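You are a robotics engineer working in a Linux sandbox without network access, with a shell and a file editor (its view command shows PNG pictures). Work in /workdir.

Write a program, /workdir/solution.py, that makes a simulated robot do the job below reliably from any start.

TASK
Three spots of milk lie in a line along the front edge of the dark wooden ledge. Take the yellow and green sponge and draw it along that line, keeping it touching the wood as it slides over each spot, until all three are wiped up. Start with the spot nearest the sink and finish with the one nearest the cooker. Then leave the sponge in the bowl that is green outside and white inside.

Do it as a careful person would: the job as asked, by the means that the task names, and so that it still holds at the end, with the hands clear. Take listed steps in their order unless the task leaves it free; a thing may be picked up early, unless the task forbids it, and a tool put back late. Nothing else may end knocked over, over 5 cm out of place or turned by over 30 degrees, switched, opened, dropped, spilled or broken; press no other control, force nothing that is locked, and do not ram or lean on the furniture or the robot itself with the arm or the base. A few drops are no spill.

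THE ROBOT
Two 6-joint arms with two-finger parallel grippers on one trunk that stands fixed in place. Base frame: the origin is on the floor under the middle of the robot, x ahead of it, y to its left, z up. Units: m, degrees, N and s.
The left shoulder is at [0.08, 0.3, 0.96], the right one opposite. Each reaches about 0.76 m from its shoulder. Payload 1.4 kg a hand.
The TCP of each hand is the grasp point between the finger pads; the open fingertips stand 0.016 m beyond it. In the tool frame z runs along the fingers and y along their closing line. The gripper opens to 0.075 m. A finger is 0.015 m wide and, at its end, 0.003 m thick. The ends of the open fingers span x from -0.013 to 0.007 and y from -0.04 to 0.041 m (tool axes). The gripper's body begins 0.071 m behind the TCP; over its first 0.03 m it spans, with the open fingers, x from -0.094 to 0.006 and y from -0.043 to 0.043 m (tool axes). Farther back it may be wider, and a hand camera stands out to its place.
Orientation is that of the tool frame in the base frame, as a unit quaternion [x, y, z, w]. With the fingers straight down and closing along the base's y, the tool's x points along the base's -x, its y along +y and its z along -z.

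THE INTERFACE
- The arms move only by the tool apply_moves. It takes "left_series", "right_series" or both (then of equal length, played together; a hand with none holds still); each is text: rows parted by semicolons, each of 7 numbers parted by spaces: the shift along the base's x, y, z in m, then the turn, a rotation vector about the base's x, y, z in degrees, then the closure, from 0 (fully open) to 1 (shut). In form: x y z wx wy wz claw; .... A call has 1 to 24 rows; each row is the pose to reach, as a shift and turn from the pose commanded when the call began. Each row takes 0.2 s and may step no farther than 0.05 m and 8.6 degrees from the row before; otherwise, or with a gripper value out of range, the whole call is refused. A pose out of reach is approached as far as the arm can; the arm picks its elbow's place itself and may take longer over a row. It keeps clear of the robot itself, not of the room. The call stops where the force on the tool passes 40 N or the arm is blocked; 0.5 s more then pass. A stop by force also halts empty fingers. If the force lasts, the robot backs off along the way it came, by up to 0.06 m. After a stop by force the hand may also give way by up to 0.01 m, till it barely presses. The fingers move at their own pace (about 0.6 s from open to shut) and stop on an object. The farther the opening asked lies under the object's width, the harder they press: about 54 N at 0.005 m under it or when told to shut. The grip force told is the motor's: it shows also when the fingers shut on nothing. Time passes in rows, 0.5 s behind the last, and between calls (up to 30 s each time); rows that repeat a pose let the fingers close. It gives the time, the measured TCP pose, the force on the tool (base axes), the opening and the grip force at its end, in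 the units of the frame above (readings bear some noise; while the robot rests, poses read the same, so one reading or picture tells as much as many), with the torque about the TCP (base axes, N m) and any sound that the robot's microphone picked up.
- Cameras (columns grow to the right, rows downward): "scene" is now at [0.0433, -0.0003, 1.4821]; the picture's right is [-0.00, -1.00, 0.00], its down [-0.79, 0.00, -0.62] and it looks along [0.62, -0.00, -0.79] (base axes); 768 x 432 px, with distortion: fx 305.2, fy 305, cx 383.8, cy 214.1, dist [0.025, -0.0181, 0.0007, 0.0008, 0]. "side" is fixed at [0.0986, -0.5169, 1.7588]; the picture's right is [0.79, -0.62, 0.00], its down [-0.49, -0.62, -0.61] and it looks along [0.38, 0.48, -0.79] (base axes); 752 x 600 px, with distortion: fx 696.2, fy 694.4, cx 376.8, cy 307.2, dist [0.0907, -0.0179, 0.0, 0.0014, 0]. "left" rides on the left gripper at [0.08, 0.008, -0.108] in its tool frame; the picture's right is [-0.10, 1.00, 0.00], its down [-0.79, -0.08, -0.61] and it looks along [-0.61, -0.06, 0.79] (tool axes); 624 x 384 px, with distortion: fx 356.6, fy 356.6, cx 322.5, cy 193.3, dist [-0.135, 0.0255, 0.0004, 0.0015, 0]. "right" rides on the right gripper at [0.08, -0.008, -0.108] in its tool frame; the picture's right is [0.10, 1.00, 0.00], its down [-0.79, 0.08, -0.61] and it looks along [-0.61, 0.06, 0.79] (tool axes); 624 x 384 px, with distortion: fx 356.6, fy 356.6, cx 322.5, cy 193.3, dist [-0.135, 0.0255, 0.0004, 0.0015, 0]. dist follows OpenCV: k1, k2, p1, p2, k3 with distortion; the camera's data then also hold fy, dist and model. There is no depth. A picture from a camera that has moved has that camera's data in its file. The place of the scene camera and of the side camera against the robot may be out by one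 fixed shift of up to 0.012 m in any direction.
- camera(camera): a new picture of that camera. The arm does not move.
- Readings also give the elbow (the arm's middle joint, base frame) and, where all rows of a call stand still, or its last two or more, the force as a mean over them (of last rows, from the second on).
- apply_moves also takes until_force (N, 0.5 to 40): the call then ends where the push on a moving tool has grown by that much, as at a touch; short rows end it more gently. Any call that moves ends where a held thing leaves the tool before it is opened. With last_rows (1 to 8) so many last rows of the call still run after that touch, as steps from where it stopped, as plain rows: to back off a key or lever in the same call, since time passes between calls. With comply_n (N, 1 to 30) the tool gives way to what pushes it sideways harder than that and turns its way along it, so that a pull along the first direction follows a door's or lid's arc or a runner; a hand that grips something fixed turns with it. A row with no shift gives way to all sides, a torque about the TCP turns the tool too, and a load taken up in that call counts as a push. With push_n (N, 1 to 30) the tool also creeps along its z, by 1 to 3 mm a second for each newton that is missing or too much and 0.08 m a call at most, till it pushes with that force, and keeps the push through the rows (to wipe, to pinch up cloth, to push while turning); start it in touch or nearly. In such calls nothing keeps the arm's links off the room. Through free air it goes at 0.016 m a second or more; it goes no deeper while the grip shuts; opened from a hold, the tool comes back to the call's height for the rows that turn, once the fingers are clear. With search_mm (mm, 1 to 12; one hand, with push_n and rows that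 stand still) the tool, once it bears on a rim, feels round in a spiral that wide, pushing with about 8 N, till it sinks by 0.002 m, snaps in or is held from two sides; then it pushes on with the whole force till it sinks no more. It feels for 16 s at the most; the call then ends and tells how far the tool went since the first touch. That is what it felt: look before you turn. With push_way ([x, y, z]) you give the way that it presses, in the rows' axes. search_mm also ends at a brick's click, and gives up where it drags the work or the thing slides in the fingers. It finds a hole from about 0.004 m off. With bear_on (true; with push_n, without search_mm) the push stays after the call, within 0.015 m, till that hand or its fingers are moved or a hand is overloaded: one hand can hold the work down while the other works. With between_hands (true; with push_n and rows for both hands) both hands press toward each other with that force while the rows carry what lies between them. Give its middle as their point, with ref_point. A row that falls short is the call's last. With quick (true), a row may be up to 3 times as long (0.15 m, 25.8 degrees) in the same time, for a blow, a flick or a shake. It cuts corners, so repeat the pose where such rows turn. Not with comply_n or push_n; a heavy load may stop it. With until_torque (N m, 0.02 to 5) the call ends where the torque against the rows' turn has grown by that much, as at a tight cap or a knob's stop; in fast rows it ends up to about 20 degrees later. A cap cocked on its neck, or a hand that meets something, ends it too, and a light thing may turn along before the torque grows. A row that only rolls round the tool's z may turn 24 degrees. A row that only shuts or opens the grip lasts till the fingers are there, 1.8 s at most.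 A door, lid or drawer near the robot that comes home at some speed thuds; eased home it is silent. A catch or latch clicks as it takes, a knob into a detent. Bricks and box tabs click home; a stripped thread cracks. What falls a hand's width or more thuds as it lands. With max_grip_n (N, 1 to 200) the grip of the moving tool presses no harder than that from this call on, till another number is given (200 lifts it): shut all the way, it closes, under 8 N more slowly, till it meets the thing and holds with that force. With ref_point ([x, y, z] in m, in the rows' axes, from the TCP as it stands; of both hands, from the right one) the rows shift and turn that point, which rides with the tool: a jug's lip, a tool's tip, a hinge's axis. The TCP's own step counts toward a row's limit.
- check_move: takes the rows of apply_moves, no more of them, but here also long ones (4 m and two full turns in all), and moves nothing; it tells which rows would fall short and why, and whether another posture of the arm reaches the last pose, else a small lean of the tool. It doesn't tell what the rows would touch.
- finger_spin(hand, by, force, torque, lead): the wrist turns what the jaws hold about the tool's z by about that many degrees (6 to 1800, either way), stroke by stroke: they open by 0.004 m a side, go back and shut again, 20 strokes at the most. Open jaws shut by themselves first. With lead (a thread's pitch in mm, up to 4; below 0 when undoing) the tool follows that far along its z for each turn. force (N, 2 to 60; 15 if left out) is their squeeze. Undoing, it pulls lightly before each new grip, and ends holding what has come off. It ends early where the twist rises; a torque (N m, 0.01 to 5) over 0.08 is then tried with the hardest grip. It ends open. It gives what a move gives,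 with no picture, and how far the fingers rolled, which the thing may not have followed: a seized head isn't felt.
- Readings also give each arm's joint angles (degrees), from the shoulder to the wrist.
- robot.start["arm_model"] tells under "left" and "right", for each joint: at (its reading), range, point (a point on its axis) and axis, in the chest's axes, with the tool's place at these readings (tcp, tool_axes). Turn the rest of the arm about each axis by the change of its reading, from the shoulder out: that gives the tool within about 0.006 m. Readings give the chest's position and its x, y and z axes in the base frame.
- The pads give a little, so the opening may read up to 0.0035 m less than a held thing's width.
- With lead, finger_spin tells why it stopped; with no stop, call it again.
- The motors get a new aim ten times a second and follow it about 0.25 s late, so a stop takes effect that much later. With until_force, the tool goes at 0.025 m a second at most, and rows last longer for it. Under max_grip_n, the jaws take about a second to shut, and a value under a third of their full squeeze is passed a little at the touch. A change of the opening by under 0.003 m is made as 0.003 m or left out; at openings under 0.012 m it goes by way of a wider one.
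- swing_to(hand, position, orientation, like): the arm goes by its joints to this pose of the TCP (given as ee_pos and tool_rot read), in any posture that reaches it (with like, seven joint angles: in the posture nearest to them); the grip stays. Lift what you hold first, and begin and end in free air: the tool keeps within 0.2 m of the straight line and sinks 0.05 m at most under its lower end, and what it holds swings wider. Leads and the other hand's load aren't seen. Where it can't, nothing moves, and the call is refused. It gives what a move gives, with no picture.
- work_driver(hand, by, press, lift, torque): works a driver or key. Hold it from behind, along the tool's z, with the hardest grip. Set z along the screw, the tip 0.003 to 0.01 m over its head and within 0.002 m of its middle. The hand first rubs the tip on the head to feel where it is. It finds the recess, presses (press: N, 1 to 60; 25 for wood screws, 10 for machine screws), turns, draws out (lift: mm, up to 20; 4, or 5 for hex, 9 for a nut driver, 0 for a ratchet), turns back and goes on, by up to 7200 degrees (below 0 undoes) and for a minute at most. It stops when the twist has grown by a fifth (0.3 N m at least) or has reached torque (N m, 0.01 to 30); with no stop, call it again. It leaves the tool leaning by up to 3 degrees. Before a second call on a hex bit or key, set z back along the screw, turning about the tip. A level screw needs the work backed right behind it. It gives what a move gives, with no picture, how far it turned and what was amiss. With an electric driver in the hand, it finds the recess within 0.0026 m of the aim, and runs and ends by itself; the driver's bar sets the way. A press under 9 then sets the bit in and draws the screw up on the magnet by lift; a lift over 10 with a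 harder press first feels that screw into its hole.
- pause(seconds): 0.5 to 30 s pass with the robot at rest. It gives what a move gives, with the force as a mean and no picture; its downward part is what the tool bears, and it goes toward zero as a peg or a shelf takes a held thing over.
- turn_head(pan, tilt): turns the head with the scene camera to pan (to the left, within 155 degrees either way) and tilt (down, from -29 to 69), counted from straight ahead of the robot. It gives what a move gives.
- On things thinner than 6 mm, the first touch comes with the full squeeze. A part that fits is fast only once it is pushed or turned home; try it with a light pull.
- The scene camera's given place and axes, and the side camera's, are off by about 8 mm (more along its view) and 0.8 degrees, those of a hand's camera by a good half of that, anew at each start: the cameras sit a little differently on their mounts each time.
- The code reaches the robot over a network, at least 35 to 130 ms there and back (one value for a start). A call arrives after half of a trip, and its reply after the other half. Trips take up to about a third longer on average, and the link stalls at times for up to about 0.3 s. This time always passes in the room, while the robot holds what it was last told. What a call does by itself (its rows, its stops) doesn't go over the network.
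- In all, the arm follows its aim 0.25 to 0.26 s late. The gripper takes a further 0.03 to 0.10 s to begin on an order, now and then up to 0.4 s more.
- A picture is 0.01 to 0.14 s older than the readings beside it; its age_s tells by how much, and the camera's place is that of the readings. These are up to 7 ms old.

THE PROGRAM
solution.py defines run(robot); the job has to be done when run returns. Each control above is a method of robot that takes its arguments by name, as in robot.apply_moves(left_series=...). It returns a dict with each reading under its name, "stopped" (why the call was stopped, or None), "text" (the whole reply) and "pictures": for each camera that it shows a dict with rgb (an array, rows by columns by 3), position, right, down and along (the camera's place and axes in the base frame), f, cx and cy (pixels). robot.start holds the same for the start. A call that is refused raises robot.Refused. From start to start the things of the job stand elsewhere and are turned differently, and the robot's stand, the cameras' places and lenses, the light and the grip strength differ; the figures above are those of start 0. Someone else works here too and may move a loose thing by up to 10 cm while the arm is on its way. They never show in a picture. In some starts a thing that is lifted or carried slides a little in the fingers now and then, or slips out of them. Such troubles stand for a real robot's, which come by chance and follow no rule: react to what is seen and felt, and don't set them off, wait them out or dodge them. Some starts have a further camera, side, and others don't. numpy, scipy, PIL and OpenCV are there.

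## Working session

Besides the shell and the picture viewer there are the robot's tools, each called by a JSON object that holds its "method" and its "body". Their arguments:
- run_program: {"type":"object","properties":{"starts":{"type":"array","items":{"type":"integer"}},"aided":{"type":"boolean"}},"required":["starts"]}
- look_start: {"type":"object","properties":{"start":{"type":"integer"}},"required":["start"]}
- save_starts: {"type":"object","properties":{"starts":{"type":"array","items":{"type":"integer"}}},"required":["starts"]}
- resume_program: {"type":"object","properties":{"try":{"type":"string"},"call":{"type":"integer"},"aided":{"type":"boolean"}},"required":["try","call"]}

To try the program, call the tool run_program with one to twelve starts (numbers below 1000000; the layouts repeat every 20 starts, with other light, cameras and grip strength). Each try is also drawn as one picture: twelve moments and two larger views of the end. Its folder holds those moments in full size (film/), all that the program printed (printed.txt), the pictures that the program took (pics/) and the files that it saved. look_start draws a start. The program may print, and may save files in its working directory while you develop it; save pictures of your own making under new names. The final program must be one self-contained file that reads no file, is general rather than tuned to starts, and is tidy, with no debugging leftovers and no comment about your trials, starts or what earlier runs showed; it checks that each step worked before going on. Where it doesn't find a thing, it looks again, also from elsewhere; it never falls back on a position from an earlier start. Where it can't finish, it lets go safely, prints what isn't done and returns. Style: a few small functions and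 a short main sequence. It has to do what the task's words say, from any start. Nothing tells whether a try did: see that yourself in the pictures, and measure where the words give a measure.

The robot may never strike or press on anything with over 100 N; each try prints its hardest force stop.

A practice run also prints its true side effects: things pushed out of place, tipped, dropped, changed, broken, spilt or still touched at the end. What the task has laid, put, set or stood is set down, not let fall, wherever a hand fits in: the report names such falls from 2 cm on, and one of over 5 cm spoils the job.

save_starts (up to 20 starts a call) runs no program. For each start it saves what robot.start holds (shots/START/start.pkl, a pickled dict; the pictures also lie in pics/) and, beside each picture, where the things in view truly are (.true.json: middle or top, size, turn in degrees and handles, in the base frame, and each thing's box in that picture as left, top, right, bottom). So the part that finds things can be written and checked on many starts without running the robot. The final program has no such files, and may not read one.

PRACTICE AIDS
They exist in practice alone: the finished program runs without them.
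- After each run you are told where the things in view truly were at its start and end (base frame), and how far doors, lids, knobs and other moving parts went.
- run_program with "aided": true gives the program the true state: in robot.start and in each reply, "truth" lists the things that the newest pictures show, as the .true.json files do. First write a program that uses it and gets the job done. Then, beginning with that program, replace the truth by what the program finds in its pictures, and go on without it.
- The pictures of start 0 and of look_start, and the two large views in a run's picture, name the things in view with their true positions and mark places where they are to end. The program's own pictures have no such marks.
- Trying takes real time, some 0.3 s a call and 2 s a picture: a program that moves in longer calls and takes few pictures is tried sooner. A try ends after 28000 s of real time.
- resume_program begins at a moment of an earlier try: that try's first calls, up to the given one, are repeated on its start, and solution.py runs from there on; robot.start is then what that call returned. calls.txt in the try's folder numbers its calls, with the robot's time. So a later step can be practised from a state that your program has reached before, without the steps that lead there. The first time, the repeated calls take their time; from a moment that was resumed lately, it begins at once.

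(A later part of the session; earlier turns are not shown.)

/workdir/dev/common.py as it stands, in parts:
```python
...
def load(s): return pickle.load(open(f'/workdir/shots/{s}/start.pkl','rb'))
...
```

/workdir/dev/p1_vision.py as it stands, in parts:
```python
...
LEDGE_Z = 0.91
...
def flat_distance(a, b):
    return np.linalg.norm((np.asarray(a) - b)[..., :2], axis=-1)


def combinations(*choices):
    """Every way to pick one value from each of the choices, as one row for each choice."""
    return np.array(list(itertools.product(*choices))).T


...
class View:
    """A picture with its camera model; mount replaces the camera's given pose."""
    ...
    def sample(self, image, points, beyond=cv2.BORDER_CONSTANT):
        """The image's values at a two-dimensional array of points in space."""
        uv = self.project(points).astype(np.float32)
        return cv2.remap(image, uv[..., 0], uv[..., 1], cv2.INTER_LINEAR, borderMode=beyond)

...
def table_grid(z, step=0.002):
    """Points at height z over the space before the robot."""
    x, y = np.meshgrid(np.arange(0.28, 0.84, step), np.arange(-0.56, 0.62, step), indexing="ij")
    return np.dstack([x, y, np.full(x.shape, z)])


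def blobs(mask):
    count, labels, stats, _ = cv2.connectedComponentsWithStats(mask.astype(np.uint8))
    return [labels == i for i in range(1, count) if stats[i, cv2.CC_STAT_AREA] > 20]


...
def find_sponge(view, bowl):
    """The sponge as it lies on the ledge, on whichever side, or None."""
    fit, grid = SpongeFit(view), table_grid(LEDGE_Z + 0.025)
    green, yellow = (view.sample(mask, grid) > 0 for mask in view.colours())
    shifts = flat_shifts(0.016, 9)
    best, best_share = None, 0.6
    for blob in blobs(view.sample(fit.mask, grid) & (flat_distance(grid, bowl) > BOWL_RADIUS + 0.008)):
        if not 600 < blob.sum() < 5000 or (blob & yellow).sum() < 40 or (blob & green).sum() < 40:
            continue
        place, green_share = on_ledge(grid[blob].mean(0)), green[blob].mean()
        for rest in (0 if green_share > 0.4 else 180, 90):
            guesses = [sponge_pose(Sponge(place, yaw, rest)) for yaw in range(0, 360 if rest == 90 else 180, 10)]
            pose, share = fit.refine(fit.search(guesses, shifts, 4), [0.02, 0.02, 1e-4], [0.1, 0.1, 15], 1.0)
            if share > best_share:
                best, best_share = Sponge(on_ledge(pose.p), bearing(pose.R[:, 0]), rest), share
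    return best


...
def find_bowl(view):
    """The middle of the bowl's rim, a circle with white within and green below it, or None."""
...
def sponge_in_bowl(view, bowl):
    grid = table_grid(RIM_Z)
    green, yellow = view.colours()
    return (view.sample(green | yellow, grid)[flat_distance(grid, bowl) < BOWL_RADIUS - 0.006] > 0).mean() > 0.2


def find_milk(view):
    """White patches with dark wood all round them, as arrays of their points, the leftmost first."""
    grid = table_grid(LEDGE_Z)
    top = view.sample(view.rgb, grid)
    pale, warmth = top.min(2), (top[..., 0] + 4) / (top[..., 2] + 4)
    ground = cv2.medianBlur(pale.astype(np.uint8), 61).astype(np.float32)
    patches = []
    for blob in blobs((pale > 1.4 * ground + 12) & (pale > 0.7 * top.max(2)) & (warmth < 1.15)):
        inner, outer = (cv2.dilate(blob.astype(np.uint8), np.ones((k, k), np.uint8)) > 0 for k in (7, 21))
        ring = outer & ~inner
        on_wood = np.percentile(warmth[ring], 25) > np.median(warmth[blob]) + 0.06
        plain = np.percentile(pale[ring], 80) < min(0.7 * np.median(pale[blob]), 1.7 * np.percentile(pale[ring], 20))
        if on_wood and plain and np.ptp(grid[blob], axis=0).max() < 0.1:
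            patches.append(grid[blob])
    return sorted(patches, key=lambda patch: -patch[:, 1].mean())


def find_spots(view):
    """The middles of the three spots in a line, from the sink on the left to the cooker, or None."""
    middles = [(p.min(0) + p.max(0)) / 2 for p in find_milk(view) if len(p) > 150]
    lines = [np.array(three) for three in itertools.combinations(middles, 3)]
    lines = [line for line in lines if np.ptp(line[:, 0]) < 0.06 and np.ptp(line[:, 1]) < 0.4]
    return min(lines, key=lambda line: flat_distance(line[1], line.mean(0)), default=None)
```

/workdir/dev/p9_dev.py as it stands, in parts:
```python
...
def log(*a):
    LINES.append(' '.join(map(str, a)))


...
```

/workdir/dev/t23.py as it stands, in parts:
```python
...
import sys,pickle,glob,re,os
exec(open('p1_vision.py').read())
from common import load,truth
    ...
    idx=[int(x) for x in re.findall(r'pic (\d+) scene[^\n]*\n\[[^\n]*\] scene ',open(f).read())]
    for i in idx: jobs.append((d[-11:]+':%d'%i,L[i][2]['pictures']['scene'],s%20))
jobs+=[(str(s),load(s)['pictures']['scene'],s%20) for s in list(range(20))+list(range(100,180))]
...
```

```bash
cd /workdir/dev; sed -i "s/for i in idx: jobs/for i in [i for i in idx if i<len(L) and L[i][1]=='scene']: jobs/" t23.py; python t23.py
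```

```text
x y n dwarm warm pale r80/b r80/r20 r95/b b/ground
488 true
 [[  0.42  -0.01 432.     0.05   0.79 127.06   0.32   1.05   0.33   1.89]
 [  0.43  -0.01 492.35   0.1    0.8  131.97   0.33   1.06   0.35   1.98]
 [  0.46   0.   502.     0.13   0.81 145.     0.37   1.07   0.38   2.09]
 [  0.49   0.15 580.     0.31   0.87 189.98   0.42   1.11   0.43   2.48]
 [  0.55   0.34 659.65   0.38   0.98 243.35   0.49   1.26   0.51   2.84]
 [  0.56   0.37 693.65   0.42   1.   251.36   0.51   1.32   0.53   3.15]
 [  0.57   0.41 717.     0.47   1.08 254.03   0.54   1.38   0.56   3.31]]
T ('008_start35:4', 0, array([  0.5 ,   0.4 , 560.  ,   0.09,   1.  , 251.33,   0.44,   1.09,   0.45,   2.39]))
T ('009_start56:0', 0, array([  0.55,   0.26, 537.  ,   0.06,   0.98, 248.55,   0.44,   1.12,   0.46,   2.41]))
T ('009_start56:4', 0, array([  0.55,   0.25, 532.  ,   0.05,   0.99, 253.02,   0.46,   1.12,   0.47,   2.3 ]))
1 ('1', 0, array([  0.49,   0.34, 521.  ,  -0.04,   0.88, 197.86,   0.37,   1.61,   0.39,   2.83]))
1 ('2', 0, array([  0.48,   0.35, 446.  ,   0.07,   0.85, 193.31,   0.34,   1.58,   0.36,   3.22]))
1 ('127', 0, array([  0.49,   0.35, 435.  ,  -0.13,   0.94, 236.73,   0.41,   1.73,   0.42,   2.69]))
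1 ('130', 0, array([  0.52,   0.33, 464.  ,  -0.03,   0.96, 242.57,   0.43,   1.61,   0.43,   2.4 ]))
1 ('149', 0, array([  0.51,   0.35, 405.  ,   0.12,   0.8 , 182.47,   0.43,   1.73,   0.44,   2.64]))
1 ('161', 0, array([  0.47,   0.35, 521.  ,   0.05,   0.82, 162.86,   0.38,   1.67,   0.39,   2.71]))
1 ('170', 0, array([  0.53,   0.34, 495.  ,   0.2 ,   0.81, 165.95,   0.42,   1.64,   0.43,   2.41]))
F ('/006_start0:0', -1, array([  0.34,  -0.48, 640.  ,   0.42,   1.01,  63.34,   0.44,   1.87,   0.62,   2.88]))
F ('/006_start0:4', -1, array([  0.35,  -0.46, 604.  ,   0.68,   1.02,  69.02,   0.35,   1.72,   0.56,   3.29]))
F ('/006_start0:13', -1, array([  0.35,  -0.46, 622.  ,   0.65,   1.02,  68.41,   0.36,   1.72,   0.54,   3.26]))
F ('/006_start0:18', -1, array([  0.36,  -0.48, 620.  ,   0.66,   1.02,  70.02,   0.35,   1.77,   0.55,   3.33]))
F ('/006_start1:0', -1, array([  0.35,  -0.51, 577.  ,   0.34,   0.87,  79.06,   0.38,   1.36,   0.47,   2.82]))
F ('/006_start1:0', -1, array([  0.63,  -0.25, 242.  ,  -0.04,   1.  , 253.13,   0.67,   1.15,   0.78,   1.55]))
F ('/006_start1:0', -1, array([  0.68,   0.11, 655.  ,   0.06,   0.91, 138.19,   0.64,   1.76,   0.95,   2.06]))
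F ('/006_start1:5', -1, array([  0.36,  -0.5 , 581.  ,   0.56,   0.88,  85.58,   0.34,   1.29,   0.49,   3.17]))
F ('/006_start1:14', -1, array([  0.36,  -0.5 , 595.  ,   0.52,   0.88,  85.16,   0.34,   1.36,   0.49,   3.15]))
F ('006_start10:0', -1, array([  0.75,   0.13, 683.  ,   0.06,   0.94, 162.31,   0.68,   1.9 ,   0.97,   2.05]))
F ('006_start10:0', -1, array([  0.79,  -0.04, 226.  ,  -0.06,   0.98, 241.49,   0.72,   1.7 ,   0.82,   1.56]))
F ('006_start10:5', -1, array([  0.36,   0.61, 175.  ,   0.14,   0.79,  93.42,   0.66,   1.34,   0.72,   1.8 ]))
F ('006_start10:14', -1, array([  0.38,  -0.44, 708.  ,   0.52,   0.9 ,  98.08,   0.36,   1.54,   0.5 ,   3.5 ]))
F ('006_start10:14', -1, array([  0.38,   0.6 , 167.  ,   0.11,   0.79,  93.43,   0.7 ,   1.51,   0.75,   1.7 ]))
F ('006_start10:19', -1, array([  0.38,   0.6 , 191.  ,   0.12,   0.79,  93.69,   0.69,   1.54,   0.74,   1.7 ]))
F ('/006_start3:0', -1, array([  0.34,  -0.48, 555.  ,   0.53,   0.94,  92.03,   0.39,   1.48,   0.47,   2.97]))
F ('/006_start3:21', -1, array([  0.36,  -0.5 , 541.  ,   0.13,   0.95, 102.01,   0.38,   1.51,   0.58,   3.  ]))
F ('/006_start4:0', -1, array([  0.74,   0.03, 523.  ,   0.08,   0.94, 121.56,   0.6 ,   1.82,   0.84,   2.06]))
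F ('/006_start4:5', -1, array([  0.74,   0.02, 482.  ,   0.08,   0.93, 124.65,   0.61,   1.64,   0.87,   2.01]))
F ('/006_start4:11', -1, array([  0.74,   0.02, 498.  ,   0.07,   0.94, 123.27,   0.62,   1.76,   0.9 ,   2.02]))
F ('/006_start4:15', -1, array([  0.74,   0.02, 491.  ,   0.07,   0.93, 123.36,   0.62,   1.77,   0.9 ,   2.02]))
F ('/006_start4:21', -1, array([  0.74,   0.02, 478.  ,   0.07,   0.93, 124.69,   0.6 ,   1.79,   0.83,   2.04]))
F ('/006_start4:25', -1, array([  0.74,   0.02, 475.  ,   0.07,   0.94, 123.78,   0.61,   1.71,   0.83,   2.  ]))
F ('/006_start4:31', -1, array([  0.74,   0.02, 475.  ,   0.07,   0.93, 124.04,   0.6 ,   1.76,   0.82,   2.03]))
F ('/006_start4:37', -1, array([  0.74,   0.02, 472.  ,   0.08,   0.94, 124.53,   0.6 ,   1.74,   0.83,   2.01]))
F ('/006_start4:41', -1, array([  0.74,   0.02, 470.  ,   0.07,   0.94, 125.6 ,   0.59,   1.73,   0.81,   2.06]))
F ('/006_start4:45', -1, array([  0.74,   0.02, 469.  ,   0.07,   0.94, 125.6 ,   0.59,   1.81,   0.82,   2.03]))
F ('/006_start4:49', -1, array([  0.74,   0.02, 461.  ,   0.07,   0.94, 126.17,   0.59,   1.72,   0.81,   2.  ]))
F ('/006_start4:53', -1, array([  0.74,   0.02, 460.  ,   0.09,   0.93, 125.96,   0.57,   1.78,   0.8 ,   2.03]))
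F ('/006_start5:9', -1, array([  0.33,  -0.49, 711.  ,   0.34,   0.94,  54.08,   0.53,   1.84,   0.78,   2.35]))
F ('/006_start6:0', -1, array([  0.35,  -0.48, 658.  ,   0.59,   0.85,  66.15,   0.44,   1.5 ,   0.62,   2.65]))
F ('/006_start7:18', -1, array([  0.35,  -0.47, 713.  ,   0.62,   0.99,  90.86,   0.35,   1.59,   0.5 ,   3.24]))
F ('/006_start8:0', -1, array([  0.72,   0.06, 536.  ,   0.08,   0.92, 128.9 ,   0.68,   1.56,   0.92,   1.9 ]))
F ('/006_start8:4', -1, array([  0.36,  -0.48, 674.  ,   0.68,   0.94,  62.48,   0.39,   1.47,   0.65,   2.72]))
F ('/006_start8:4', -1, array([  0.72,   0.06, 576.  ,   0.08,   0.93, 136.59,   0.68,   1.63,   0.92,   1.95]))
F ('/006_start8:10', -1, array([  0.36,  -0.47, 656.  ,   0.62,   0.94,  64.73,   0.41,   1.58,   0.64,   2.81]))
F ('/006_start8:10', -1, array([  0.72,   0.06, 553.  ,   0.07,   0.93, 136.35,   0.68,   1.6 ,   0.91,   1.92]))
F ('/006_start8:20', -1, array([  0.36,  -0.47, 662.  ,   0.64,   0.94,  65.29,   0.43,   1.68,   0.62,   2.84]))
F ('/006_start8:20', -1, array([  0.72,   0.06, 556.  ,   0.08,   0.93, 136.87,   0.68,   1.62,   0.91,   1.96]))
F ('/006_start8:25', -1, array([  0.72,   0.06, 560.  ,   0.08,   0.93, 136.62,   0.69,   1.6 ,   0.92,   1.95]))
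F ('/006_start9:0', -1, array([  0.32,  -0.47, 611.  ,   0.38,   0.95,  85.47,   0.37,   1.56,   0.5 ,   3.17]))
F ('/006_start9:10', -1, array([  0.32,  -0.47, 620.  ,   0.48,   0.96,  79.91,   0.37,   1.52,   0.52,   3.07]))
F ('/006_start9:18', -1, array([  0.36,  -0.48, 680.  ,   0.51,   0.96,  80.33,   0.35,   1.6 ,   0.52,   3.21]))
F ('007_start11:14', -1, array([  0.69,   0.03, 620.  ,   0.06,   0.96, 130.49,   0.61,   1.79,   0.88,   2.1 ]))
F ('007_start11:20', -1, array([  0.69,   0.03, 608.  ,   0.07,   0.95, 129.71,   0.62,   1.82,   0.91,   2.06]))
F ('007_start12:13', -1, array([  0.35,  -0.48, 671.  ,   0.29,   0.92,  72.16,   0.42,   1.57,   0.57,   2.89]))
F ('007_start12:19', -1, array([  0.36,  -0.49, 698.  ,   0.59,   0.92,  71.06,   0.38,   1.43,   0.54,   2.96]))
F ('007_start13:0', -1, array([  0.35,  -0.45, 658.  ,   0.66,   0.94,  61.49,   0.38,   1.56,   0.59,   3.24]))
F ('007_start13:4', -1, array([  0.36,  -0.47, 718.  ,   0.62,   0.93,  57.69,   0.37,   1.5 ,   0.6 ,   3.04]))
F ('007_start13:13', -1, array([  0.36,  -0.47, 703.  ,   0.59,   0.93,  59.55,   0.36,   1.5 ,   0.58,   3.13]))
F ('007_start13:18', -1, array([  0.37,  -0.47, 701.  ,   0.69,   0.94,  63.75,   0.32,   1.48,   0.56,   3.36]))
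F ('007_start14:0', -1, array([  0.64,  -0.22, 205.  ,  -0.03,   0.96, 242.45,   0.62,   1.07,   0.72,   1.67]))
F ('007_start14:0', -1, array([  0.69,   0.08, 593.  ,   0.06,   0.89, 128.29,   0.7 ,   1.6 ,   0.89,   1.94]))
F ('007_start14:9', -1, array([  0.36,  -0.48, 750.  ,   0.51,   0.85,  56.81,   0.39,   1.41,   0.6 ,   2.84]))
F ('007_start14:9', -1, array([  0.64,  -0.22, 213.  ,  -0.03,   0.96, 242.74,   0.63,   1.08,   0.74,   1.66]))
F ('007_start14:9', -1, array([  0.69,   0.08, 593.  ,   0.06,   0.89, 128.74,   0.7 ,   1.61,   0.9 ,   1.92]))
F ('007_start14:15', -1, array([  0.35,  -0.47, 739.  ,   0.46,   0.86,  58.25,   0.39,   1.45,   0.6 ,   2.91]))
F ('007_start14:15', -1, array([  0.61,  -0.17, 168.  ,   0.05,   0.97, 109.23,   0.66,   1.48,   1.18,   1.88]))
F ('007_start14:15', -1, array([  0.69,   0.08, 590.  ,   0.05,   0.89, 128.67,   0.71,   1.6 ,   0.9 ,   1.92]))
F ('007_start15:2', -1, array([  0.35,  -0.49, 570.  ,   0.53,   0.97,  77.11,   0.31,   1.52,   0.46,   3.5 ]))
F ('007_start15:15', -1, array([  0.36,  -0.49, 535.  ,   0.23,   0.97,  77.75,   0.32,   1.57,   0.5 ,   3.53]))
F ('007_start15:20', -1, array([  0.36,  -0.49, 537.  ,   0.28,   0.97,  78.86,   0.32,   1.58,   0.48,   3.76]))
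F ('007_start16:0', -1, array([  0.72,   0.01, 438.  ,   0.05,   0.89, 134.73,   0.62,   1.59,   0.85,   1.9 ]))
F ('007_start16:6', -1, array([  0.72,   0.02, 461.  ,   0.05,   0.89, 140.34,   0.63,   1.58,   0.89,   1.9 ]))
F ('007_start16:8', -1, array([  0.72,   0.01, 460.  ,   0.05,   0.89, 140.08,   0.63,   1.59,   0.89,   1.89]))
F ('007_start16:10', -1, array([  0.72,   0.01, 460.  ,   0.05,   0.89, 140.36,   0.63,   1.59,   0.89,   1.9 ]))
F ('007_start16:12', -1, array([  0.72,   0.01, 460.  ,   0.05,   0.89, 140.13,   0.63,   1.6 ,   0.89,   1.89]))
F ('007_start16:14', -1, array([  0.72,   0.01, 456.  ,   0.05,   0.89, 140.38,   0.62,   1.58,   0.89,   1.9 ]))
F ('007_start16:16', -1, array([  0.72,   0.01, 461.  ,   0.05,   0.89, 140.27,   0.62,   1.56,   0.89,   1.9 ]))
F ('007_start16:25', -1, array([  0.72,   0.01, 458.  ,   0.05,   0.89, 140.61,   0.62,   1.58,   0.88,   1.9 ]))
F ('007_start16:30', -1, array([  0.72,   0.01, 520.  ,   0.05,   0.9 , 146.58,   0.62,   1.49,   0.84,   1.93]))
F ('007_start17:0', -1, array([  0.35,  -0.49, 633.  ,   0.32,   0.93,  61.56,   0.33,   1.53,   0.5 ,   3.24]))
F ('007_start17:10', -1, array([  0.34,  -0.49, 607.  ,   0.35,   0.92,  69.18,   0.33,   1.52,   0.49,   3.14]))
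F ('007_start17:15', -1, array([  0.34,  -0.47, 737.  ,   0.33,   0.88,  59.54,   0.4 ,   1.58,   0.57,   2.98]))
F ('007_start18:0', -1, array([  0.4 ,   0.59, 213.  ,   0.14,   0.77,  86.27,   0.53,   1.73,   0.57,   2.05]))
F ('007_start18:4', -1, array([  0.4 ,   0.59, 210.  ,   0.14,   0.76,  89.79,   0.52,   1.77,   0.58,   2.04]))
F ('007_start18:13', -1, array([  0.39,   0.6 , 335.  ,   0.17,   0.75,  95.91,   0.5 ,   1.64,   0.53,   2.13]))
F ('007_start18:19', -1, array([  0.39,   0.6 , 323.  ,   0.17,   0.75,  96.86,   0.48,   1.59,   0.52,   2.15]))
F ('007_start19:0', -1, array([  0.34,  -0.48, 729.  ,   0.51,   0.88,  64.44,   0.44,   1.53,   0.66,   2.68]))
F ('007_start19:4', -1, array([  0.36,  -0.47, 711.  ,   0.54,   0.88,  66.82,   0.4 ,   1.42,   0.61,   2.78]))
F ('007_start19:13', -1, array([  0.36,  -0.47, 719.  ,   0.51,   0.88,  67.14,   0.4 ,   1.4 ,   0.62,   2.8 ]))
F ('007_start19:13', -1, array([  0.67,   0.06, 506.  ,   0.06,   0.88, 140.53,   0.7 ,   1.58,   0.97,   1.93]))
F ('007_start19:18', -1, array([  0.67,   0.06, 512.  ,   0.06,   0.88, 140.35,   0.7 ,   1.6 ,   0.97,   1.92]))
F ('/007_start2:14', -1, array([  0.36,  -0.48, 569.  ,   0.61,   0.93,  74.6 ,   0.34,   1.42,   0.48,   3.24]))
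F ('/007_start4:0', -1, array([  0.74,   0.03, 528.  ,   0.08,   0.94, 121.39,   0.61,   1.79,   0.84,   2.06]))
F ('/007_start4:5', -1, array([  0.74,   0.03, 537.  ,   0.08,   0.95, 131.42,   0.59,   1.62,   0.84,   2.05]))
F ('/007_start4:14', -1, array([  0.74,   0.03, 539.  ,   0.07,   0.95, 131.46,   0.59,   1.62,   0.84,   2.05]))
F ('/007_start4:18', -1, array([  0.74,   0.02, 553.  ,   0.06,   0.95, 126.9 ,   0.6 ,   1.8 ,   0.83,   2.05]))
F ('/007_start4:23', -1, array([  0.74,   0.03, 553.  ,   0.07,   0.95, 125.59,   0.61,   1.83,   0.87,   2.06]))
F ('/007_start4:25', -1, array([  0.74,   0.03, 556.  ,   0.06,   0.95, 128.36,   0.6 ,   1.88,   0.85,   2.1 ]))
F ('/007_start4:27', -1, array([  0.74,   0.03, 556.  ,   0.07,   0.95, 128.97,   0.59,   1.79,   0.85,   2.08]))
F ('/007_start4:29', -1, array([  0.74,   0.03, 563.  ,   0.07,   0.95, 128.31,   0.6 ,   1.8 ,   0.86,   2.07]))
F ('/007_start4:31', -1, array([  0.74,   0.03, 564.  ,   0.07,   0.95, 128.45,   0.6 ,   1.89,   0.85,   2.11]))
F ('/007_start4:33', -1, array([  0.74,   0.03, 562.  ,   0.07,   0.95, 129.97,   0.59,   1.86,   0.84,   2.1 ]))
F ('/007_start4:35', -1, array([  0.74,   0.03, 567.  ,   0.07,   0.95, 128.62,   0.6 ,   1.99,   0.86,   2.07]))
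F ('/007_start4:37', -1, array([  0.74,   0.03, 546.  ,   0.06,   0.95, 128.62,   0.6 ,   1.8 ,   0.85,   2.07]))
F ('/007_start4:39', -1, array([  0.74,   0.03, 567.  ,   0.07,   0.95, 126.6 ,   0.6 ,   1.84,   0.86,   2.08]))
F ('/007_start4:43', -1, array([  0.74,   0.03, 548.  ,   0.07,   0.95, 128.64,   0.6 ,   1.89,   0.84,   2.07]))
F ('/007_start4:45', -1, array([  0.74,   0.03, 546.  ,   0.07,   0.95, 127.21,   0.61,   1.9 ,   0.86,   2.05]))
F ('008_start20:4', -1, array([  0.35,  -0.47, 646.  ,   0.46,   0.87,  55.66,   0.44,   1.64,   0.64,   2.78]))
F ('008_start20:4', -1, array([  0.68,   0.01, 548.  ,   0.05,   0.9 , 124.98,   0.6 ,   1.66,   0.86,   1.98]))
F ('008_start20:14', -1, array([  0.35,  -0.47, 656.  ,   0.44,   0.87,  55.02,   0.46,   1.72,   0.66,   2.75]))
F ('008_start20:14', -1, array([  0.68,   0.01, 550.  ,   0.05,   0.9 , 124.49,   0.6 ,   1.7 ,   0.86,   1.98]))
F ('008_start21:0', -1, array([  0.63,  -0.23, 320.  ,   0.  ,   1.02, 248.35,   0.68,   1.22,   0.83,   1.56]))
F ('008_start21:0', -1, array([  0.69,   0.14, 705.  ,   0.07,   0.97, 139.7 ,   0.63,   1.95,   0.9 ,   2.25]))
F ('008_start21:19', -1, array([  0.35,  -0.49, 583.  ,   0.57,   0.96,  82.96,   0.36,   1.64,   0.53,   3.32]))
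F ('008_start23:0', -1, array([  0.36,  -0.49, 602.  ,   0.14,   0.91,  63.48,   0.38,   1.86,   0.59,   3.34]))
F ('008_start23:5', -1, array([  0.35,  -0.49, 572.  ,   0.06,   0.91,  69.73,   0.4 ,   1.83,   0.59,   3.17]))
F ('008_start23:14', -1, array([  0.35,  -0.49, 586.  ,   0.27,   0.91,  69.62,   0.37,   1.71,   0.54,   3.32]))
F ('008_start23:19', -1, array([  0.36,  -0.49, 607.  ,   0.44,   0.92,  68.  ,   0.38,   1.68,   0.57,   3.24]))
F ('008_start24:0', -1, array([  0.35,   0.6 , 226.  ,   0.19,   0.78,  84.48,   0.52,   1.81,   0.6 ,   2.11]))
F ('008_start24:0', -1, array([  0.72,   0.02, 506.  ,   0.07,   0.93, 126.3 ,   0.61,   1.55,   0.85,   1.91]))
F ('008_start24:4', -1, array([  0.35,   0.6 , 217.  ,   0.18,   0.78,  85.43,   0.53,   1.82,   0.61,   2.08]))
F ('008_start24:4', -1, array([  0.72,   0.02, 540.  ,   0.06,   0.94, 136.77,   0.59,   1.6 ,   0.82,   2.01]))
F ('008_start24:13', -1, array([  0.37,   0.6 , 235.  ,   0.19,   0.77,  85.29,   0.52,   1.47,   0.58,   2.03]))
F ('008_start24:13', -1, array([  0.72,   0.02, 539.  ,   0.06,   0.94, 138.31,   0.59,   1.62,   0.81,   2.  ]))
F ('008_start24:19', -1, array([  0.37,   0.6 , 227.  ,   0.19,   0.77,  85.71,   0.52,   1.43,   0.58,   2.04]))
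F ('008_start24:19', -1, array([  0.72,   0.02, 546.  ,   0.06,   0.94, 138.18,   0.58,   1.54,   0.8 ,   2.  ]))
F ('008_start27:0', -1, array([  0.35,  -0.47, 601.  ,   0.55,   0.98,  80.16,   0.34,   1.56,   0.49,   3.21]))
F ('008_start27:0', -1, array([  0.7 ,   0.12, 559.  ,   0.08,   0.92, 126.11,   0.64,   1.79,   0.92,   2.03]))
F ('008_start27:4', -1, array([  0.35,  -0.47, 562.  ,   0.33,   0.99,  96.08,   0.37,   1.52,   0.5 ,   3.1 ]))
F ('008_start27:13', -1, array([  0.35,  -0.48, 498.  ,   0.13,   0.99, 100.66,   0.37,   1.54,   0.49,   3.25]))
F ('008_start28:0', -1, array([  0.74,   0.08, 560.  ,   0.06,   0.92, 141.42,   0.65,   1.57,   0.94,   1.96]))
F ('008_start28:4', -1, array([  0.35,  -0.48, 524.  ,   0.59,   0.89,  69.33,   0.47,   1.7 ,   0.64,   2.48]))
F ('008_start28:4', -1, array([  0.74,   0.08, 558.  ,   0.06,   0.92, 150.89,   0.66,   1.57,   0.92,   1.99]))
F ('008_start28:13', -1, array([  0.35,  -0.48, 463.  ,   0.29,   0.9 ,  73.21,   0.45,   1.66,   0.6 ,   2.61]))
F ('008_start28:13', -1, array([  0.74,   0.08, 560.  ,   0.06,   0.92, 151.77,   0.64,   1.54,   0.92,   1.97]))
F ('008_start28:18', -1, array([  0.74,   0.08, 566.  ,   0.06,   0.92, 152.77,   0.64,   1.53,   0.92,   1.98]))
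F ('008_start30:9', -1, array([  0.34,   0.61, 172.  ,   0.17,   0.79,  83.56,   0.65,   1.35,   0.74,   1.78]))
F ('008_start30:14', -1, array([  0.34,   0.61, 169.  ,   0.17,   0.8 ,  82.84,   0.65,   1.35,   0.72,   1.8 ]))
F ('008_start32:14', -1, array([  0.34,  -0.47, 641.  ,   0.56,   0.94,  63.12,   0.37,   1.51,   0.54,   3.16]))
F ('008_start32:19', -1, array([  0.35,  -0.46, 660.  ,   0.61,   0.93,  63.94,   0.37,   1.57,   0.56,   3.2 ]))
F ('008_start35:4', -1, array([  0.35,  -0.48, 455.  ,   0.18,   0.88, 104.75,   0.4 ,   1.45,   0.55,   2.91]))
F ('008_start35:13', -1, array([  0.35,  -0.48, 483.  ,   0.3 ,   0.88, 105.97,   0.39,   1.43,   0.55,   3.03]))
F ('008_start35:18', -1, array([  0.35,  -0.49, 511.  ,   0.54,   0.88, 105.63,   0.37,   1.39,   0.57,   2.93]))
F ('008_start36:0', -1, array([  0.73,   0.02, 487.  ,   0.07,   0.9 , 139.38,   0.63,   1.49,   0.82,   1.88]))
F ('008_start36:4', -1, array([  0.73,   0.02, 482.  ,   0.06,   0.9 , 141.97,   0.62,   1.51,   0.83,   1.92]))
F ('008_start36:13', -1, array([  0.35,  -0.47, 625.  ,   0.3 ,   0.94,  72.42,   0.45,   1.56,   0.6 ,   2.59]))
F ('008_start36:13', -1, array([  0.73,   0.02, 486.  ,   0.06,   0.9 , 139.57,   0.63,   1.54,   0.84,   1.89]))
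F ('008_start36:19', -1, array([  0.73,   0.02, 595.  ,   0.06,   0.92, 151.08,   0.61,   1.51,   0.8 ,   1.96]))
F ('008_start38:0', -1, array([  0.74,   0.07, 385.  ,   0.05,   0.82, 122.1 ,   0.73,   1.45,   0.98,   1.72]))
F ('008_start38:7', -1, array([  0.74,   0.07, 392.  ,   0.05,   0.82, 120.  ,   0.71,   1.42,   0.91,   1.74]))
F ('008_start38:16', -1, array([  0.74,   0.07, 388.  ,   0.05,   0.82, 120.1 ,   0.73,   1.45,   0.93,   1.74]))
F ('008_start38:22', -1, array([  0.74,   0.07, 412.  ,   0.05,   0.83, 121.13,   0.74,   1.49,   1.  ,   1.76]))
F ('008_start44:0', -1, array([  0.36,   0.6 , 240.  ,   0.21,   0.74,  81.18,   0.53,   1.8 ,   0.59,   2.03]))
F ('008_start44:0', -1, array([  0.72,   0.01, 472.  ,   0.07,   0.91, 126.88,   0.61,   1.63,   0.86,   1.95]))
F ('008_start44:4', -1, array([  0.36,   0.6 , 223.  ,   0.22,   0.74,  81.69,   0.53,   1.95,   0.58,   2.04]))
F ('008_start44:14', -1, array([  0.72,   0.01, 518.  ,   0.05,   0.92, 131.58,   0.64,   1.64,   0.93,   1.96]))
F ('008_start44:19', -1, array([  0.72,   0.01, 534.  ,   0.05,   0.92, 136.02,   0.61,   1.61,   0.86,   2.  ]))
F ('009_start45:0', -1, array([  0.62,  -0.24, 262.  ,  -0.05,   1.  , 254.31,   0.74,   1.28,   0.84,   1.55]))
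F ('009_start45:14', -1, array([  0.36,  -0.5 , 484.  ,   0.3 ,   0.95,  89.85,   0.38,   1.57,   0.51,   3.21]))
F ('009_start45:19', -1, array([  0.36,  -0.48, 496.  ,   0.48,   0.93,  80.94,   0.39,   1.49,   0.5 ,   2.89]))
F ('009_start46:5', -1, array([  0.35,  -0.48, 630.  ,   0.43,   0.87,  71.57,   0.38,   1.51,   0.51,   2.98]))
F ('009_start46:19', -1, array([  0.35,  -0.48, 598.  ,   0.4 ,   0.86,  72.57,   0.39,   1.53,   0.51,   3.02]))
F ('009_start48:4', -1, array([  0.35,  -0.48, 569.  ,   0.54,   0.95,  82.53,   0.4 ,   1.59,   0.63,   2.85]))
F ('009_start48:14', -1, array([  0.35,  -0.48, 547.  ,   0.52,   0.94,  84.47,   0.41,   1.65,   0.58,   2.82]))
F ('009_start48:23', -1, array([  0.35,  -0.48, 569.  ,   0.49,   0.94,  82.53,   0.42,   1.69,   0.62,   2.85]))
F ('009_start49:9', -1, array([  0.37,  -0.48, 604.  ,   0.66,   0.93,  74.25,   0.35,   1.42,   0.5 ,   3.09]))
F ('009_start49:15', -1, array([  0.36,  -0.49, 503.  ,   0.07,   0.94,  77.88,   0.4 ,   1.52,   0.56,   3.  ]))
F ('009_start50:0', -1, array([  0.33,  -0.41, 519.  ,   0.52,   0.88,  79.59,   0.39,   1.46,   0.54,   3.06]))
F ('009_start50:2', -1, array([  0.33,  -0.41, 531.  ,   0.53,   0.88,  91.34,   0.4 ,   1.44,   0.53,   2.95]))
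F ('009_start50:11', -1, array([  0.71,   0.14, 595.  ,   0.05,   0.92, 172.74,   0.67,   1.6 ,   0.92,   1.96]))
F ('009_start54:0', -1, array([  0.34,  -0.47, 573.  ,   0.45,   0.84,  56.88,   0.37,   1.44,   0.56,   2.99]))
F ('009_start54:9', -1, array([  0.34,  -0.47, 604.  ,   0.52,   0.84,  59.25,   0.36,   1.38,   0.53,   2.96]))
F ('009_start54:14', -1, array([  0.36,  -0.48, 569.  ,   0.27,   0.84,  60.96,   0.39,   1.53,   0.56,   3.05]))
F ('009_start56:0', -1, array([  0.74,   0.03, 417.  ,   0.06,   0.86, 138.48,   0.65,   1.48,   0.9 ,   1.8 ]))
F ('009_start56:4', -1, array([  0.74,   0.03, 403.  ,   0.05,   0.86, 145.32,   0.66,   1.5 ,   0.94,   1.79]))
F ('009_start56:13', -1, array([  0.74,   0.02, 403.  ,   0.05,   0.86, 144.94,   0.66,   1.5 ,   0.94,   1.79]))
F ('009_start56:19', -1, array([  0.74,   0.03, 426.  ,   0.06,   0.87, 152.37,   0.66,   1.43,   0.93,   1.81]))
F ('009_start56:19', -1, array([  0.81,  -0.27, 331.  ,  -0.08,   0.97, 240.22,   0.63,   1.82,   0.68,   2.09]))
F ('009_start58:0', -1, array([  0.74,   0.08, 506.  ,   0.06,   0.89, 138.03,   0.66,   1.75,   0.94,   1.87]))
F ('009_start58:4', -1, array([  0.35,  -0.47, 590.  ,   0.64,   0.87,  57.58,   0.57,   1.88,   0.78,   2.4 ]))
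F ('009_start58:4', -1, array([  0.74,   0.08, 512.  ,   0.05,   0.89, 138.21,   0.65,   1.65,   0.9 ,   1.89]))
F ('009_start58:13', -1, array([  0.35,  -0.47, 609.  ,   0.61,   0.87,  56.14,   0.59,   1.86,   0.83,   2.25]))
F ('009_start58:13', -1, array([  0.37,   0.6 , 219.  ,   0.15,   0.74,  87.15,   0.53,   1.16,   0.57,   1.98]))
F ('009_start58:13', -1, array([  0.74,   0.08, 524.  ,   0.05,   0.89, 137.78,   0.65,   1.61,   0.9 ,   1.89]))
F ('009_start58:18', -1, array([  0.37,   0.6 , 195.  ,   0.15,   0.74,  87.53,   0.53,   1.19,   0.58,   1.95]))
F ('009_start58:18', -1, array([  0.74,   0.08, 514.  ,   0.06,   0.89, 138.49,   0.66,   1.66,   0.92,   1.9 ]))
F ('009_start59:0', -1, array([  0.35,  -0.47, 535.  ,   0.2 ,   0.88,  81.06,   0.39,   1.53,   0.51,   3.24]))
F ('009_start59:9', -1, array([  0.35,  -0.47, 551.  ,   0.14,   0.88,  88.81,   0.39,   1.5 ,   0.52,   3.17]))
F ('009_start59:14', -1, array([  0.36,  -0.47, 607.  ,   0.45,   0.86,  84.66,   0.37,   1.35,   0.5 ,   2.92]))
F ('009_start59:19', -1, array([  0.68,   0.08, 586.  ,   0.07,   0.88, 140.44,   0.71,   1.54,   1.01,   1.85]))
F ('009_start60:0', -1, array([  0.35,  -0.47, 674.  ,   0.58,   0.88,  58.14,   0.46,   1.57,   0.68,   2.53]))
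F ('009_start60:4', -1, array([  0.35,  -0.46, 618.  ,   0.58,   0.89,  66.09,   0.38,   1.52,   0.63,   3.  ]))
F ('009_start60:13', -1, array([  0.36,  -0.46, 635.  ,   0.49,   0.89,  64.4 ,   0.43,   1.69,   0.63,   2.93]))
F ('3', -1, array([  0.3 ,  -0.54, 246.  ,   0.71,   0.89, 171.96,   0.17,   1.34,   0.18,   6.37]))
F ('3', -1, array([  0.33,  -0.51, 202.  ,   0.58,   0.92, 130.81,   0.23,   1.39,   0.36,   5.03]))
F ('4', -1, array([  0.74,   0.03, 558.  ,   0.09,   0.95, 104.77,   0.64,   1.81,   0.88,   2.1 ]))
F ('7', -1, array([  0.66,   0.12, 457.  ,   0.1 ,   0.99, 102.2 ,   0.63,   1.95,   0.98,   2.09]))
F ('8', -1, array([  0.35,   0.39, 244.  ,   0.09,   0.78,  86.79,   0.61,   1.89,   0.87,   1.89]))
F ('8', -1, array([  0.75,  -0.23, 715.  ,  -0.08,   1.04, 240.84,   0.65,   1.33,   0.98,   1.65]))
F ('11', -1, array([  0.69,   0.03, 652.  ,   0.09,   0.95, 101.85,   0.62,   1.96,   0.87,   2.17]))
F ('15', -1, array([  0.66,   0.18, 433.  ,   0.06,   0.88,  96.56,   0.64,   1.53,   0.85,   1.89]))
F ('16', -1, array([  0.34,   0.38, 386.  ,   0.07,   0.77,  83.54,   0.61,   1.78,   0.91,   2.2 ]))
F ('103', -1, array([  0.34,  -0.51, 190.  ,   0.47,   0.89,  93.1 ,   0.25,   1.42,   0.46,   4.43]))
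F ('103', -1, array([  0.64,   0.11, 380.  ,   0.05,   0.86, 111.97,   0.63,   1.63,   0.88,   1.93]))
F ('104', -1, array([  0.72,   0.01, 409.  ,   0.04,   0.85, 109.08,   0.6 ,   1.45,   0.74,   1.91]))
F ('106', -1, array([  0.59,   0.44, 317.  ,   0.1 ,   0.93, 123.34,   0.65,   1.7 ,   0.94,   1.62]))
F ('107', -1, array([  0.68,   0.11, 297.  ,   0.04,   0.89,  80.83,   0.71,   1.85,   1.01,   1.97]))
F ('110', -1, array([  0.56,   0.09, 594.  ,   0.37,   0.87, 150.85,   0.4 ,   1.34,   0.42,   2.56]))
F ('110', -1, array([  0.56,   0.34, 551.  ,   0.23,   0.87, 179.15,   0.37,   1.3 ,   0.39,   2.76]))
F ('114', -1, array([  0.69,   0.07, 546.  ,   0.04,   0.89, 136.62,   0.68,   1.95,   0.95,   2.04]))
F ('115', -1, array([  0.69,   0.18, 474.  ,   0.05,   0.89, 115.05,   0.67,   1.5 ,   0.87,   1.83]))
F ('116', -1, array([  0.34,   0.38, 418.  ,   0.15,   0.77,  87.07,   0.61,   1.69,   0.93,   2.02]))
F ('116', -1, array([  0.72,   0.  , 510.  ,   0.06,   0.9 , 111.34,   0.63,   1.82,   0.85,   1.95]))
F ('118', -1, array([  0.59,   0.43, 288.  ,   0.04,   0.91, 111.87,   0.65,   1.84,   0.97,   1.65]))
F ('120', -1, array([  0.61,   0.47, 171.  ,   0.05,   0.88, 155.81,   0.67,   1.88,   1.1 ,   2.33]))
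F ('120', -1, array([  0.69,   0.03, 651.  ,   0.07,   1.04, 141.4 ,   0.6 ,   1.64,   0.79,   2.14]))
F ('121', -1, array([  0.68,   0.11, 442.  ,   0.05,   0.9 ,  95.71,   0.69,   1.96,   0.99,   1.99]))
F ('122', -1, array([  0.52,   0.24, 554.  ,   0.34,   0.92, 201.33,   0.4 ,   1.3 ,   0.41,   2.58]))
F ('122', -1, array([  0.52,   0.36, 455.  ,   0.03,   0.97, 228.12,   0.36,   1.47,   0.37,   3.08]))
F ('122', -1, array([  0.64,  -0.22, 167.  ,   0.03,   1.02, 248.93,   0.75,   1.89,   0.99,   1.51]))
F ('122', -1, array([  0.71,   0.13, 496.  ,   0.09,   0.94, 115.44,   0.72,   1.94,   1.14,   1.96]))
F ('123', -1, array([  0.64,   0.12, 326.  ,   0.05,   0.87, 105.53,   0.7 ,   1.65,   0.94,   1.82]))
F ('124', -1, array([  0.74,   0.03, 425.  ,   0.06,   0.89, 109.12,   0.65,   1.53,   0.81,   1.85]))
F ('126', -1, array([  0.56,   0.58, 379.  ,  -0.17,   0.99, 252.38,   0.73,   1.59,   0.94,   1.56]))
F ('127', -1, array([  0.68,   0.12, 356.  ,   0.04,   0.87, 121.11,   0.7 ,   1.6 ,   0.96,   1.81]))
F ('127', -1, array([  0.69,  -0.19, 150.  ,  -0.05,   0.96, 244.41,   0.67,   1.23,   1.  ,   1.57]))
F ('128', -1, array([  0.72,   0.06, 608.  ,   0.05,   0.92, 124.53,   0.69,   1.7 ,   0.9 ,   1.98]))
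F ('128', -1, array([  0.76,  -0.23, 654.  ,  -0.04,   0.97, 245.93,   0.71,   1.53,   1.  ,   1.71]))
F ('134', -1, array([  0.65,  -0.26, 567.  ,  -0.06,   0.98, 248.91,   0.66,   1.32,   0.92,   1.68]))
F ('135', -1, array([  0.68,   0.15, 442.  ,   0.07,   0.89,  99.39,   0.64,   1.57,   0.85,   1.95]))
F ('136', -1, array([  0.7 ,   0.02, 434.  ,   0.06,   0.89,  99.87,   0.61,   1.67,   0.85,   2.04]))
F ('137', -1, array([  0.41,  -0.39, 393.  ,   0.13,   0.92,  70.9 ,   0.37,   1.78,   0.73,   3.38]))
F ('143', -1, array([  0.66,   0.1 , 303.  ,   0.05,   0.85,  91.45,   0.7 ,   1.9 ,   0.92,   1.87]))
F ('144', -1, array([  0.74,   0.01, 462.  ,   0.06,   0.85, 103.08,   0.6 ,   1.56,   0.83,   1.91]))
F ('146', -1, array([  0.41,  -0.38, 355.  ,   0.22,   0.83,  65.89,   0.4 ,   1.97,   0.87,   3.29]))
F ('147', -1, array([  0.67,   0.11, 416.  ,   0.14,   1.11, 102.27,   0.62,   1.88,   0.98,   2.13]))
F ('150', -1, array([  0.56,   0.1 , 550.  ,   0.33,   0.75, 159.87,   0.56,   1.2 ,   0.58,   1.88]))
F ('150', -1, array([  0.77,   0.11, 432.  ,   0.03,   0.81, 126.78,   0.66,   1.9 ,   0.93,   1.92]))
F ('155', -1, array([  0.35,  -0.18, 337.  ,   0.43,   0.97, 101.26,   0.22,   1.87,   0.59,   5.33]))
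F ('155', -1, array([  0.72,  -0.21, 222.  ,  -0.  ,   1.01, 250.99,   0.7 ,   1.22,   0.99,   1.53]))
F ('156', -1, array([  0.74,   0.01, 563.  ,   0.08,   0.96, 110.67,   0.59,   1.64,   0.85,   2.13]))
F ('157', -1, array([  0.39,  -0.38, 364.  ,   0.18,   0.94,  68.38,   0.36,   1.87,   0.76,   3.6 ]))
F ('162', -1, array([  0.68,   0.12, 375.  ,   0.05,   0.85, 109.24,   0.71,   1.91,   1.09,   1.88]))
F ('163', -1, array([  0.62,   0.1 , 375.  ,   0.06,   0.87, 106.27,   0.64,   1.65,   0.94,   1.9 ]))
F ('164', -1, array([  0.59,   0.59, 537.  ,  -0.09,   1.  , 253.4 ,   0.7 ,   1.29,   0.77,   1.53]))
F ('164', -1, array([  0.75,   0.02, 564.  ,   0.07,   0.95, 123.03,   0.66,   1.76,   0.88,   1.98]))
F ('167', -1, array([  0.69,   0.11, 471.  ,   0.1 ,   0.94,  98.15,   0.65,   1.81,   0.95,   2.  ]))
F ('168', -1, array([  0.71,   0.08, 570.  ,   0.09,   0.95,  97.29,   0.61,   1.71,   0.82,   2.16]))
F ('171', -1, array([  0.29,  -0.38, 158.  ,   0.13,   0.83,  99.61,   0.23,   1.94,   0.48,   4.98]))
F ('171', -1, array([  0.7 ,   0.03, 635.  ,   0.05,   0.91, 123.33,   0.61,   1.78,   0.85,   2.02]))
F ('172', -1, array([  0.68,   0.05, 529.  ,   0.04,   0.92, 125.38,   0.66,   1.78,   0.94,   2.02]))
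F ('173', -1, array([  0.7 ,  -0.27, 980.  ,  -0.05,   1.03, 245.42,   0.62,   1.3 ,   0.94,   1.66]))
F ('175', -1, array([  0.34,  -0.19, 333.  ,   0.38,   0.98, 105.2 ,   0.25,   1.84,   0.59,   4.78]))
F ('175', -1, array([  0.67,   0.16, 495.  ,   0.06,   0.92, 124.55,   0.63,   1.56,   0.82,   1.95]))
F ('176', -1, array([  0.73,   0.  , 446.  ,   0.04,   0.88, 127.53,   0.62,   1.5 ,   0.78,   1.9 ]))
F ('177', -1, array([  0.39,  -0.37, 348.  ,   0.12,   0.84,  65.2 ,   0.36,   1.67,   0.79,   3.26]))
F ('178', -1, array([  0.73,   0.05, 586.  ,   0.06,   0.93, 103.11,   0.64,   1.61,   0.86,   2.02]))/workdir/dev/t23.py:28: RuntimeWarning: divide by zero encountered in scalar divide
  out.append((name,int(dist.argmin()) if dist.min()<.05 else -1,np.array([*c[:2],blob.sum(),np.percentile(warmth[ring],25)-np.median(warmth[blob]),np.median(warmth[blob]),b,r[1]/b,r[1]/max(r[0],1),r[2]/b,b/np.median(ground[blob])])))
```

```bash
cd /workdir/dev; cp p1_vision.py old/p1_v3.py; cp p2_arm.py old/p2_v3.py; cp p4_job.py old/p4_v3.py; python - <<'E'
s=open('p1_vision.py').read()
a=s.index('def find_milk');
s=s[:a]+'''def find_milk(view):
    """White patches with darker wood all round them, as arrays of their points, the leftmost first."""
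    grid = table_grid(LEDGE_Z)
    top = view.sample(view.rgb, grid)
    pale = top.min(2)
    ground = cv2.medianBlur(pale.astype(np.uint8), 61).astype(np.float32)
    patches = []
    for blob in blobs((pale > 1.4 * ground + 12) & (pale > 0.7 * top.max(2))):
        inner, outer = (cv2.dilate(blob.astype(np.uint8), np.ones((k, k), np.uint8)) > 0 for k in (7, 21))
        around = np.percentile(pale[outer & ~inner], 90)
        if around < 0.66 * np.median(pale[blob]) and np.ptp(grid[blob], axis=0).max() < 0.1:
            patches.append(grid[blob])
    return sorted(patches, key=lambda patch: -patch[:, 1].mean())


def find_spots(view):
    """The middles of the three spots in a line, from the sink on the left to the cooker, or None."""
    def unevenness(line):
        return flat_distance(line[1], line.mean(0))

    middles = [(patch.min(0) + patch.max(0)) / 2 for patch in find_milk(view) if len(patch) > 200]
    lines = [line for line in map(np.array, itertools.combinations(middles, 3))
             if np.ptp(line[:, 0]) < 0.06 and np.ptp(line[:, 1]) < 0.4 and unevenness(line) < 0.02]
    return min(lines, key=unevenness, default=None)
'''
s=s.replace("best, best_share = None, 0.6\n","best, best_share = None, 0.65\n").replace("[0.02, 0.02, 1e-4], [0.1, 0.1, 15], 1.0)","[0.02, 0.02, 1e-4], [0.1, 0.1, 15], 1.5)")
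open('p1_vision.py','w').write(s)
E
cat > t24.py <<'E'
# new find_milk / find_spots against the old on all survey pictures
import pickle
old={};exec(open('old/p1_v3.py').read(),old)
exec(open('p1_vision.py').read())
from multiprocessing import Pool
spots,jobs=pickle.load(open('milk.pkl','rb'))
def one(j):
    name,p,lay=j;v=View(p);near=lambda ms:[len(m) for m in ms if flat_distance(spots[lay],m.mean(0)[:2]).min()<.065]
    a,b=near(old['find_milk'](v)),near(find_milk(v));l=find_spots(v)
    bad=l is not None and flat_distance(l[:,:2],spots[lay]).max()>.06
    lost=l is None and old['find_spots'](v) is not None
    if len(a)!=len(b) or bad or lost: return f"{name} {a} {b} {'BAD'*int(bad)} {'LOST'*lost}"
R=Pool(2).map(one,jobs);print(len(R));print('\n'.join([r for r in R if r][:60]))
E
python t24.py
```

```text
300
009_start56:4 [614, 583] [532, 614, 583]  
1 [659, 573] [521, 659, 573]  
9 [656, 580] [349, 656, 580]  
107 [632, 569] [330, 632, 569]  
109 [623, 545] [325, 623, 545]  
115 [44, 641, 571] [641, 571]  
122 [554, 594] [455, 554, 594]  
127 [641, 580] [435, 641, 580]  
129 [644, 555] [304, 644, 555]  
130 [601, 537] [464, 601, 537]  
142 [462, 515] [357, 462, 515]  
149 [620, 543] [405, 620, 543]  
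150 [606, 550] [521, 606, 550]  
155 [693, 595] [65, 693, 595]  
161 [620, 547] [521, 620, 547]  
162 [493, 551] [382, 493, 551]  
169 [593, 538] [189, 593, 538]  
175 [42, 656, 575] [656, 575]  
```

```bash
cd /workdir/dev; cat > t25.py <<'E'
# find_bowl in all head pictures against the truth; find_sponge when the sponge is in the bowl
import pickle,glob,re,os,sys
exec(open('p1_vision.py').read())
from multiprocessing import Pool
def one(d):
    L=pickle.load(open(d+'/log.pkl','rb'))[1:];ref=None;out=[];n=[0,0,0]
    for i,(k,cam,r) in enumerate(L):
        if cam!='scene': continue
        T={t['name']:t for t in r.get('truth') or []}
        if 'cereal bowl' not in T: continue
        v=View(r['pictures']['scene']);b=find_bowl(v);approach=i>0 and L[i-1][1]!='scene';n[0]+=approach
        if b is None:
            n[1]+=approach;continue
        e=(b-T['cereal bowl']['centre'])[:2]
        if ref is None: ref=e
        if np.linalg.norm(e-ref)>.012: out.append(f'{d[-11:]}:{i} approach={approach} err {((e-ref)*1e3).round()}')
        if i==len(L)-1 and 'sponge' in T and flat_distance(T['sponge']['centre'],np.array(T['cereal bowl']['centre']))<.05:
            n[2]+=1
            if find_sponge(v,b) or not sponge_in_bowl(v,b): out.append(f'{d[-11:]} end wrong')
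    return out,n
R=Pool(2).map(one,sorted(glob.glob(sys.argv[1])))
print(np.sum([r[1] for r in R],0),'approach pics, bowl unseen, ends');print('\n'.join([o for r in R for o in r[0]][:40]))
E
time python t25.py '../runs/00[6789]_*'
```

```text
[156  20  43] approach pics, bowl unseen, ends
/006_start4:4 approach=True err [178. 560.]
/006_start5:12 approach=True err [-102.  309.]
/006_start8:3 approach=True err [-13.  -6.]
007_start12:3 approach=True err [-47. -16.]
007_start15:5 approach=True err [156. 559.]
007_start18:3 approach=True err [113. 555.]
008_start20:17 approach=True err [110. 497.]
008_start28:3 approach=True err [-40. -14.]
008_start32:4 approach=True err [-35.  -6.]
008_start38:6 approach=True err [ 113. -105.]
009_start48:3 approach=True err [142. 553.]
009_start52:4 approach=True err [-39.  -9.]
real	2m21.950s
user	3m52.387s
sys	0m33.874s
```

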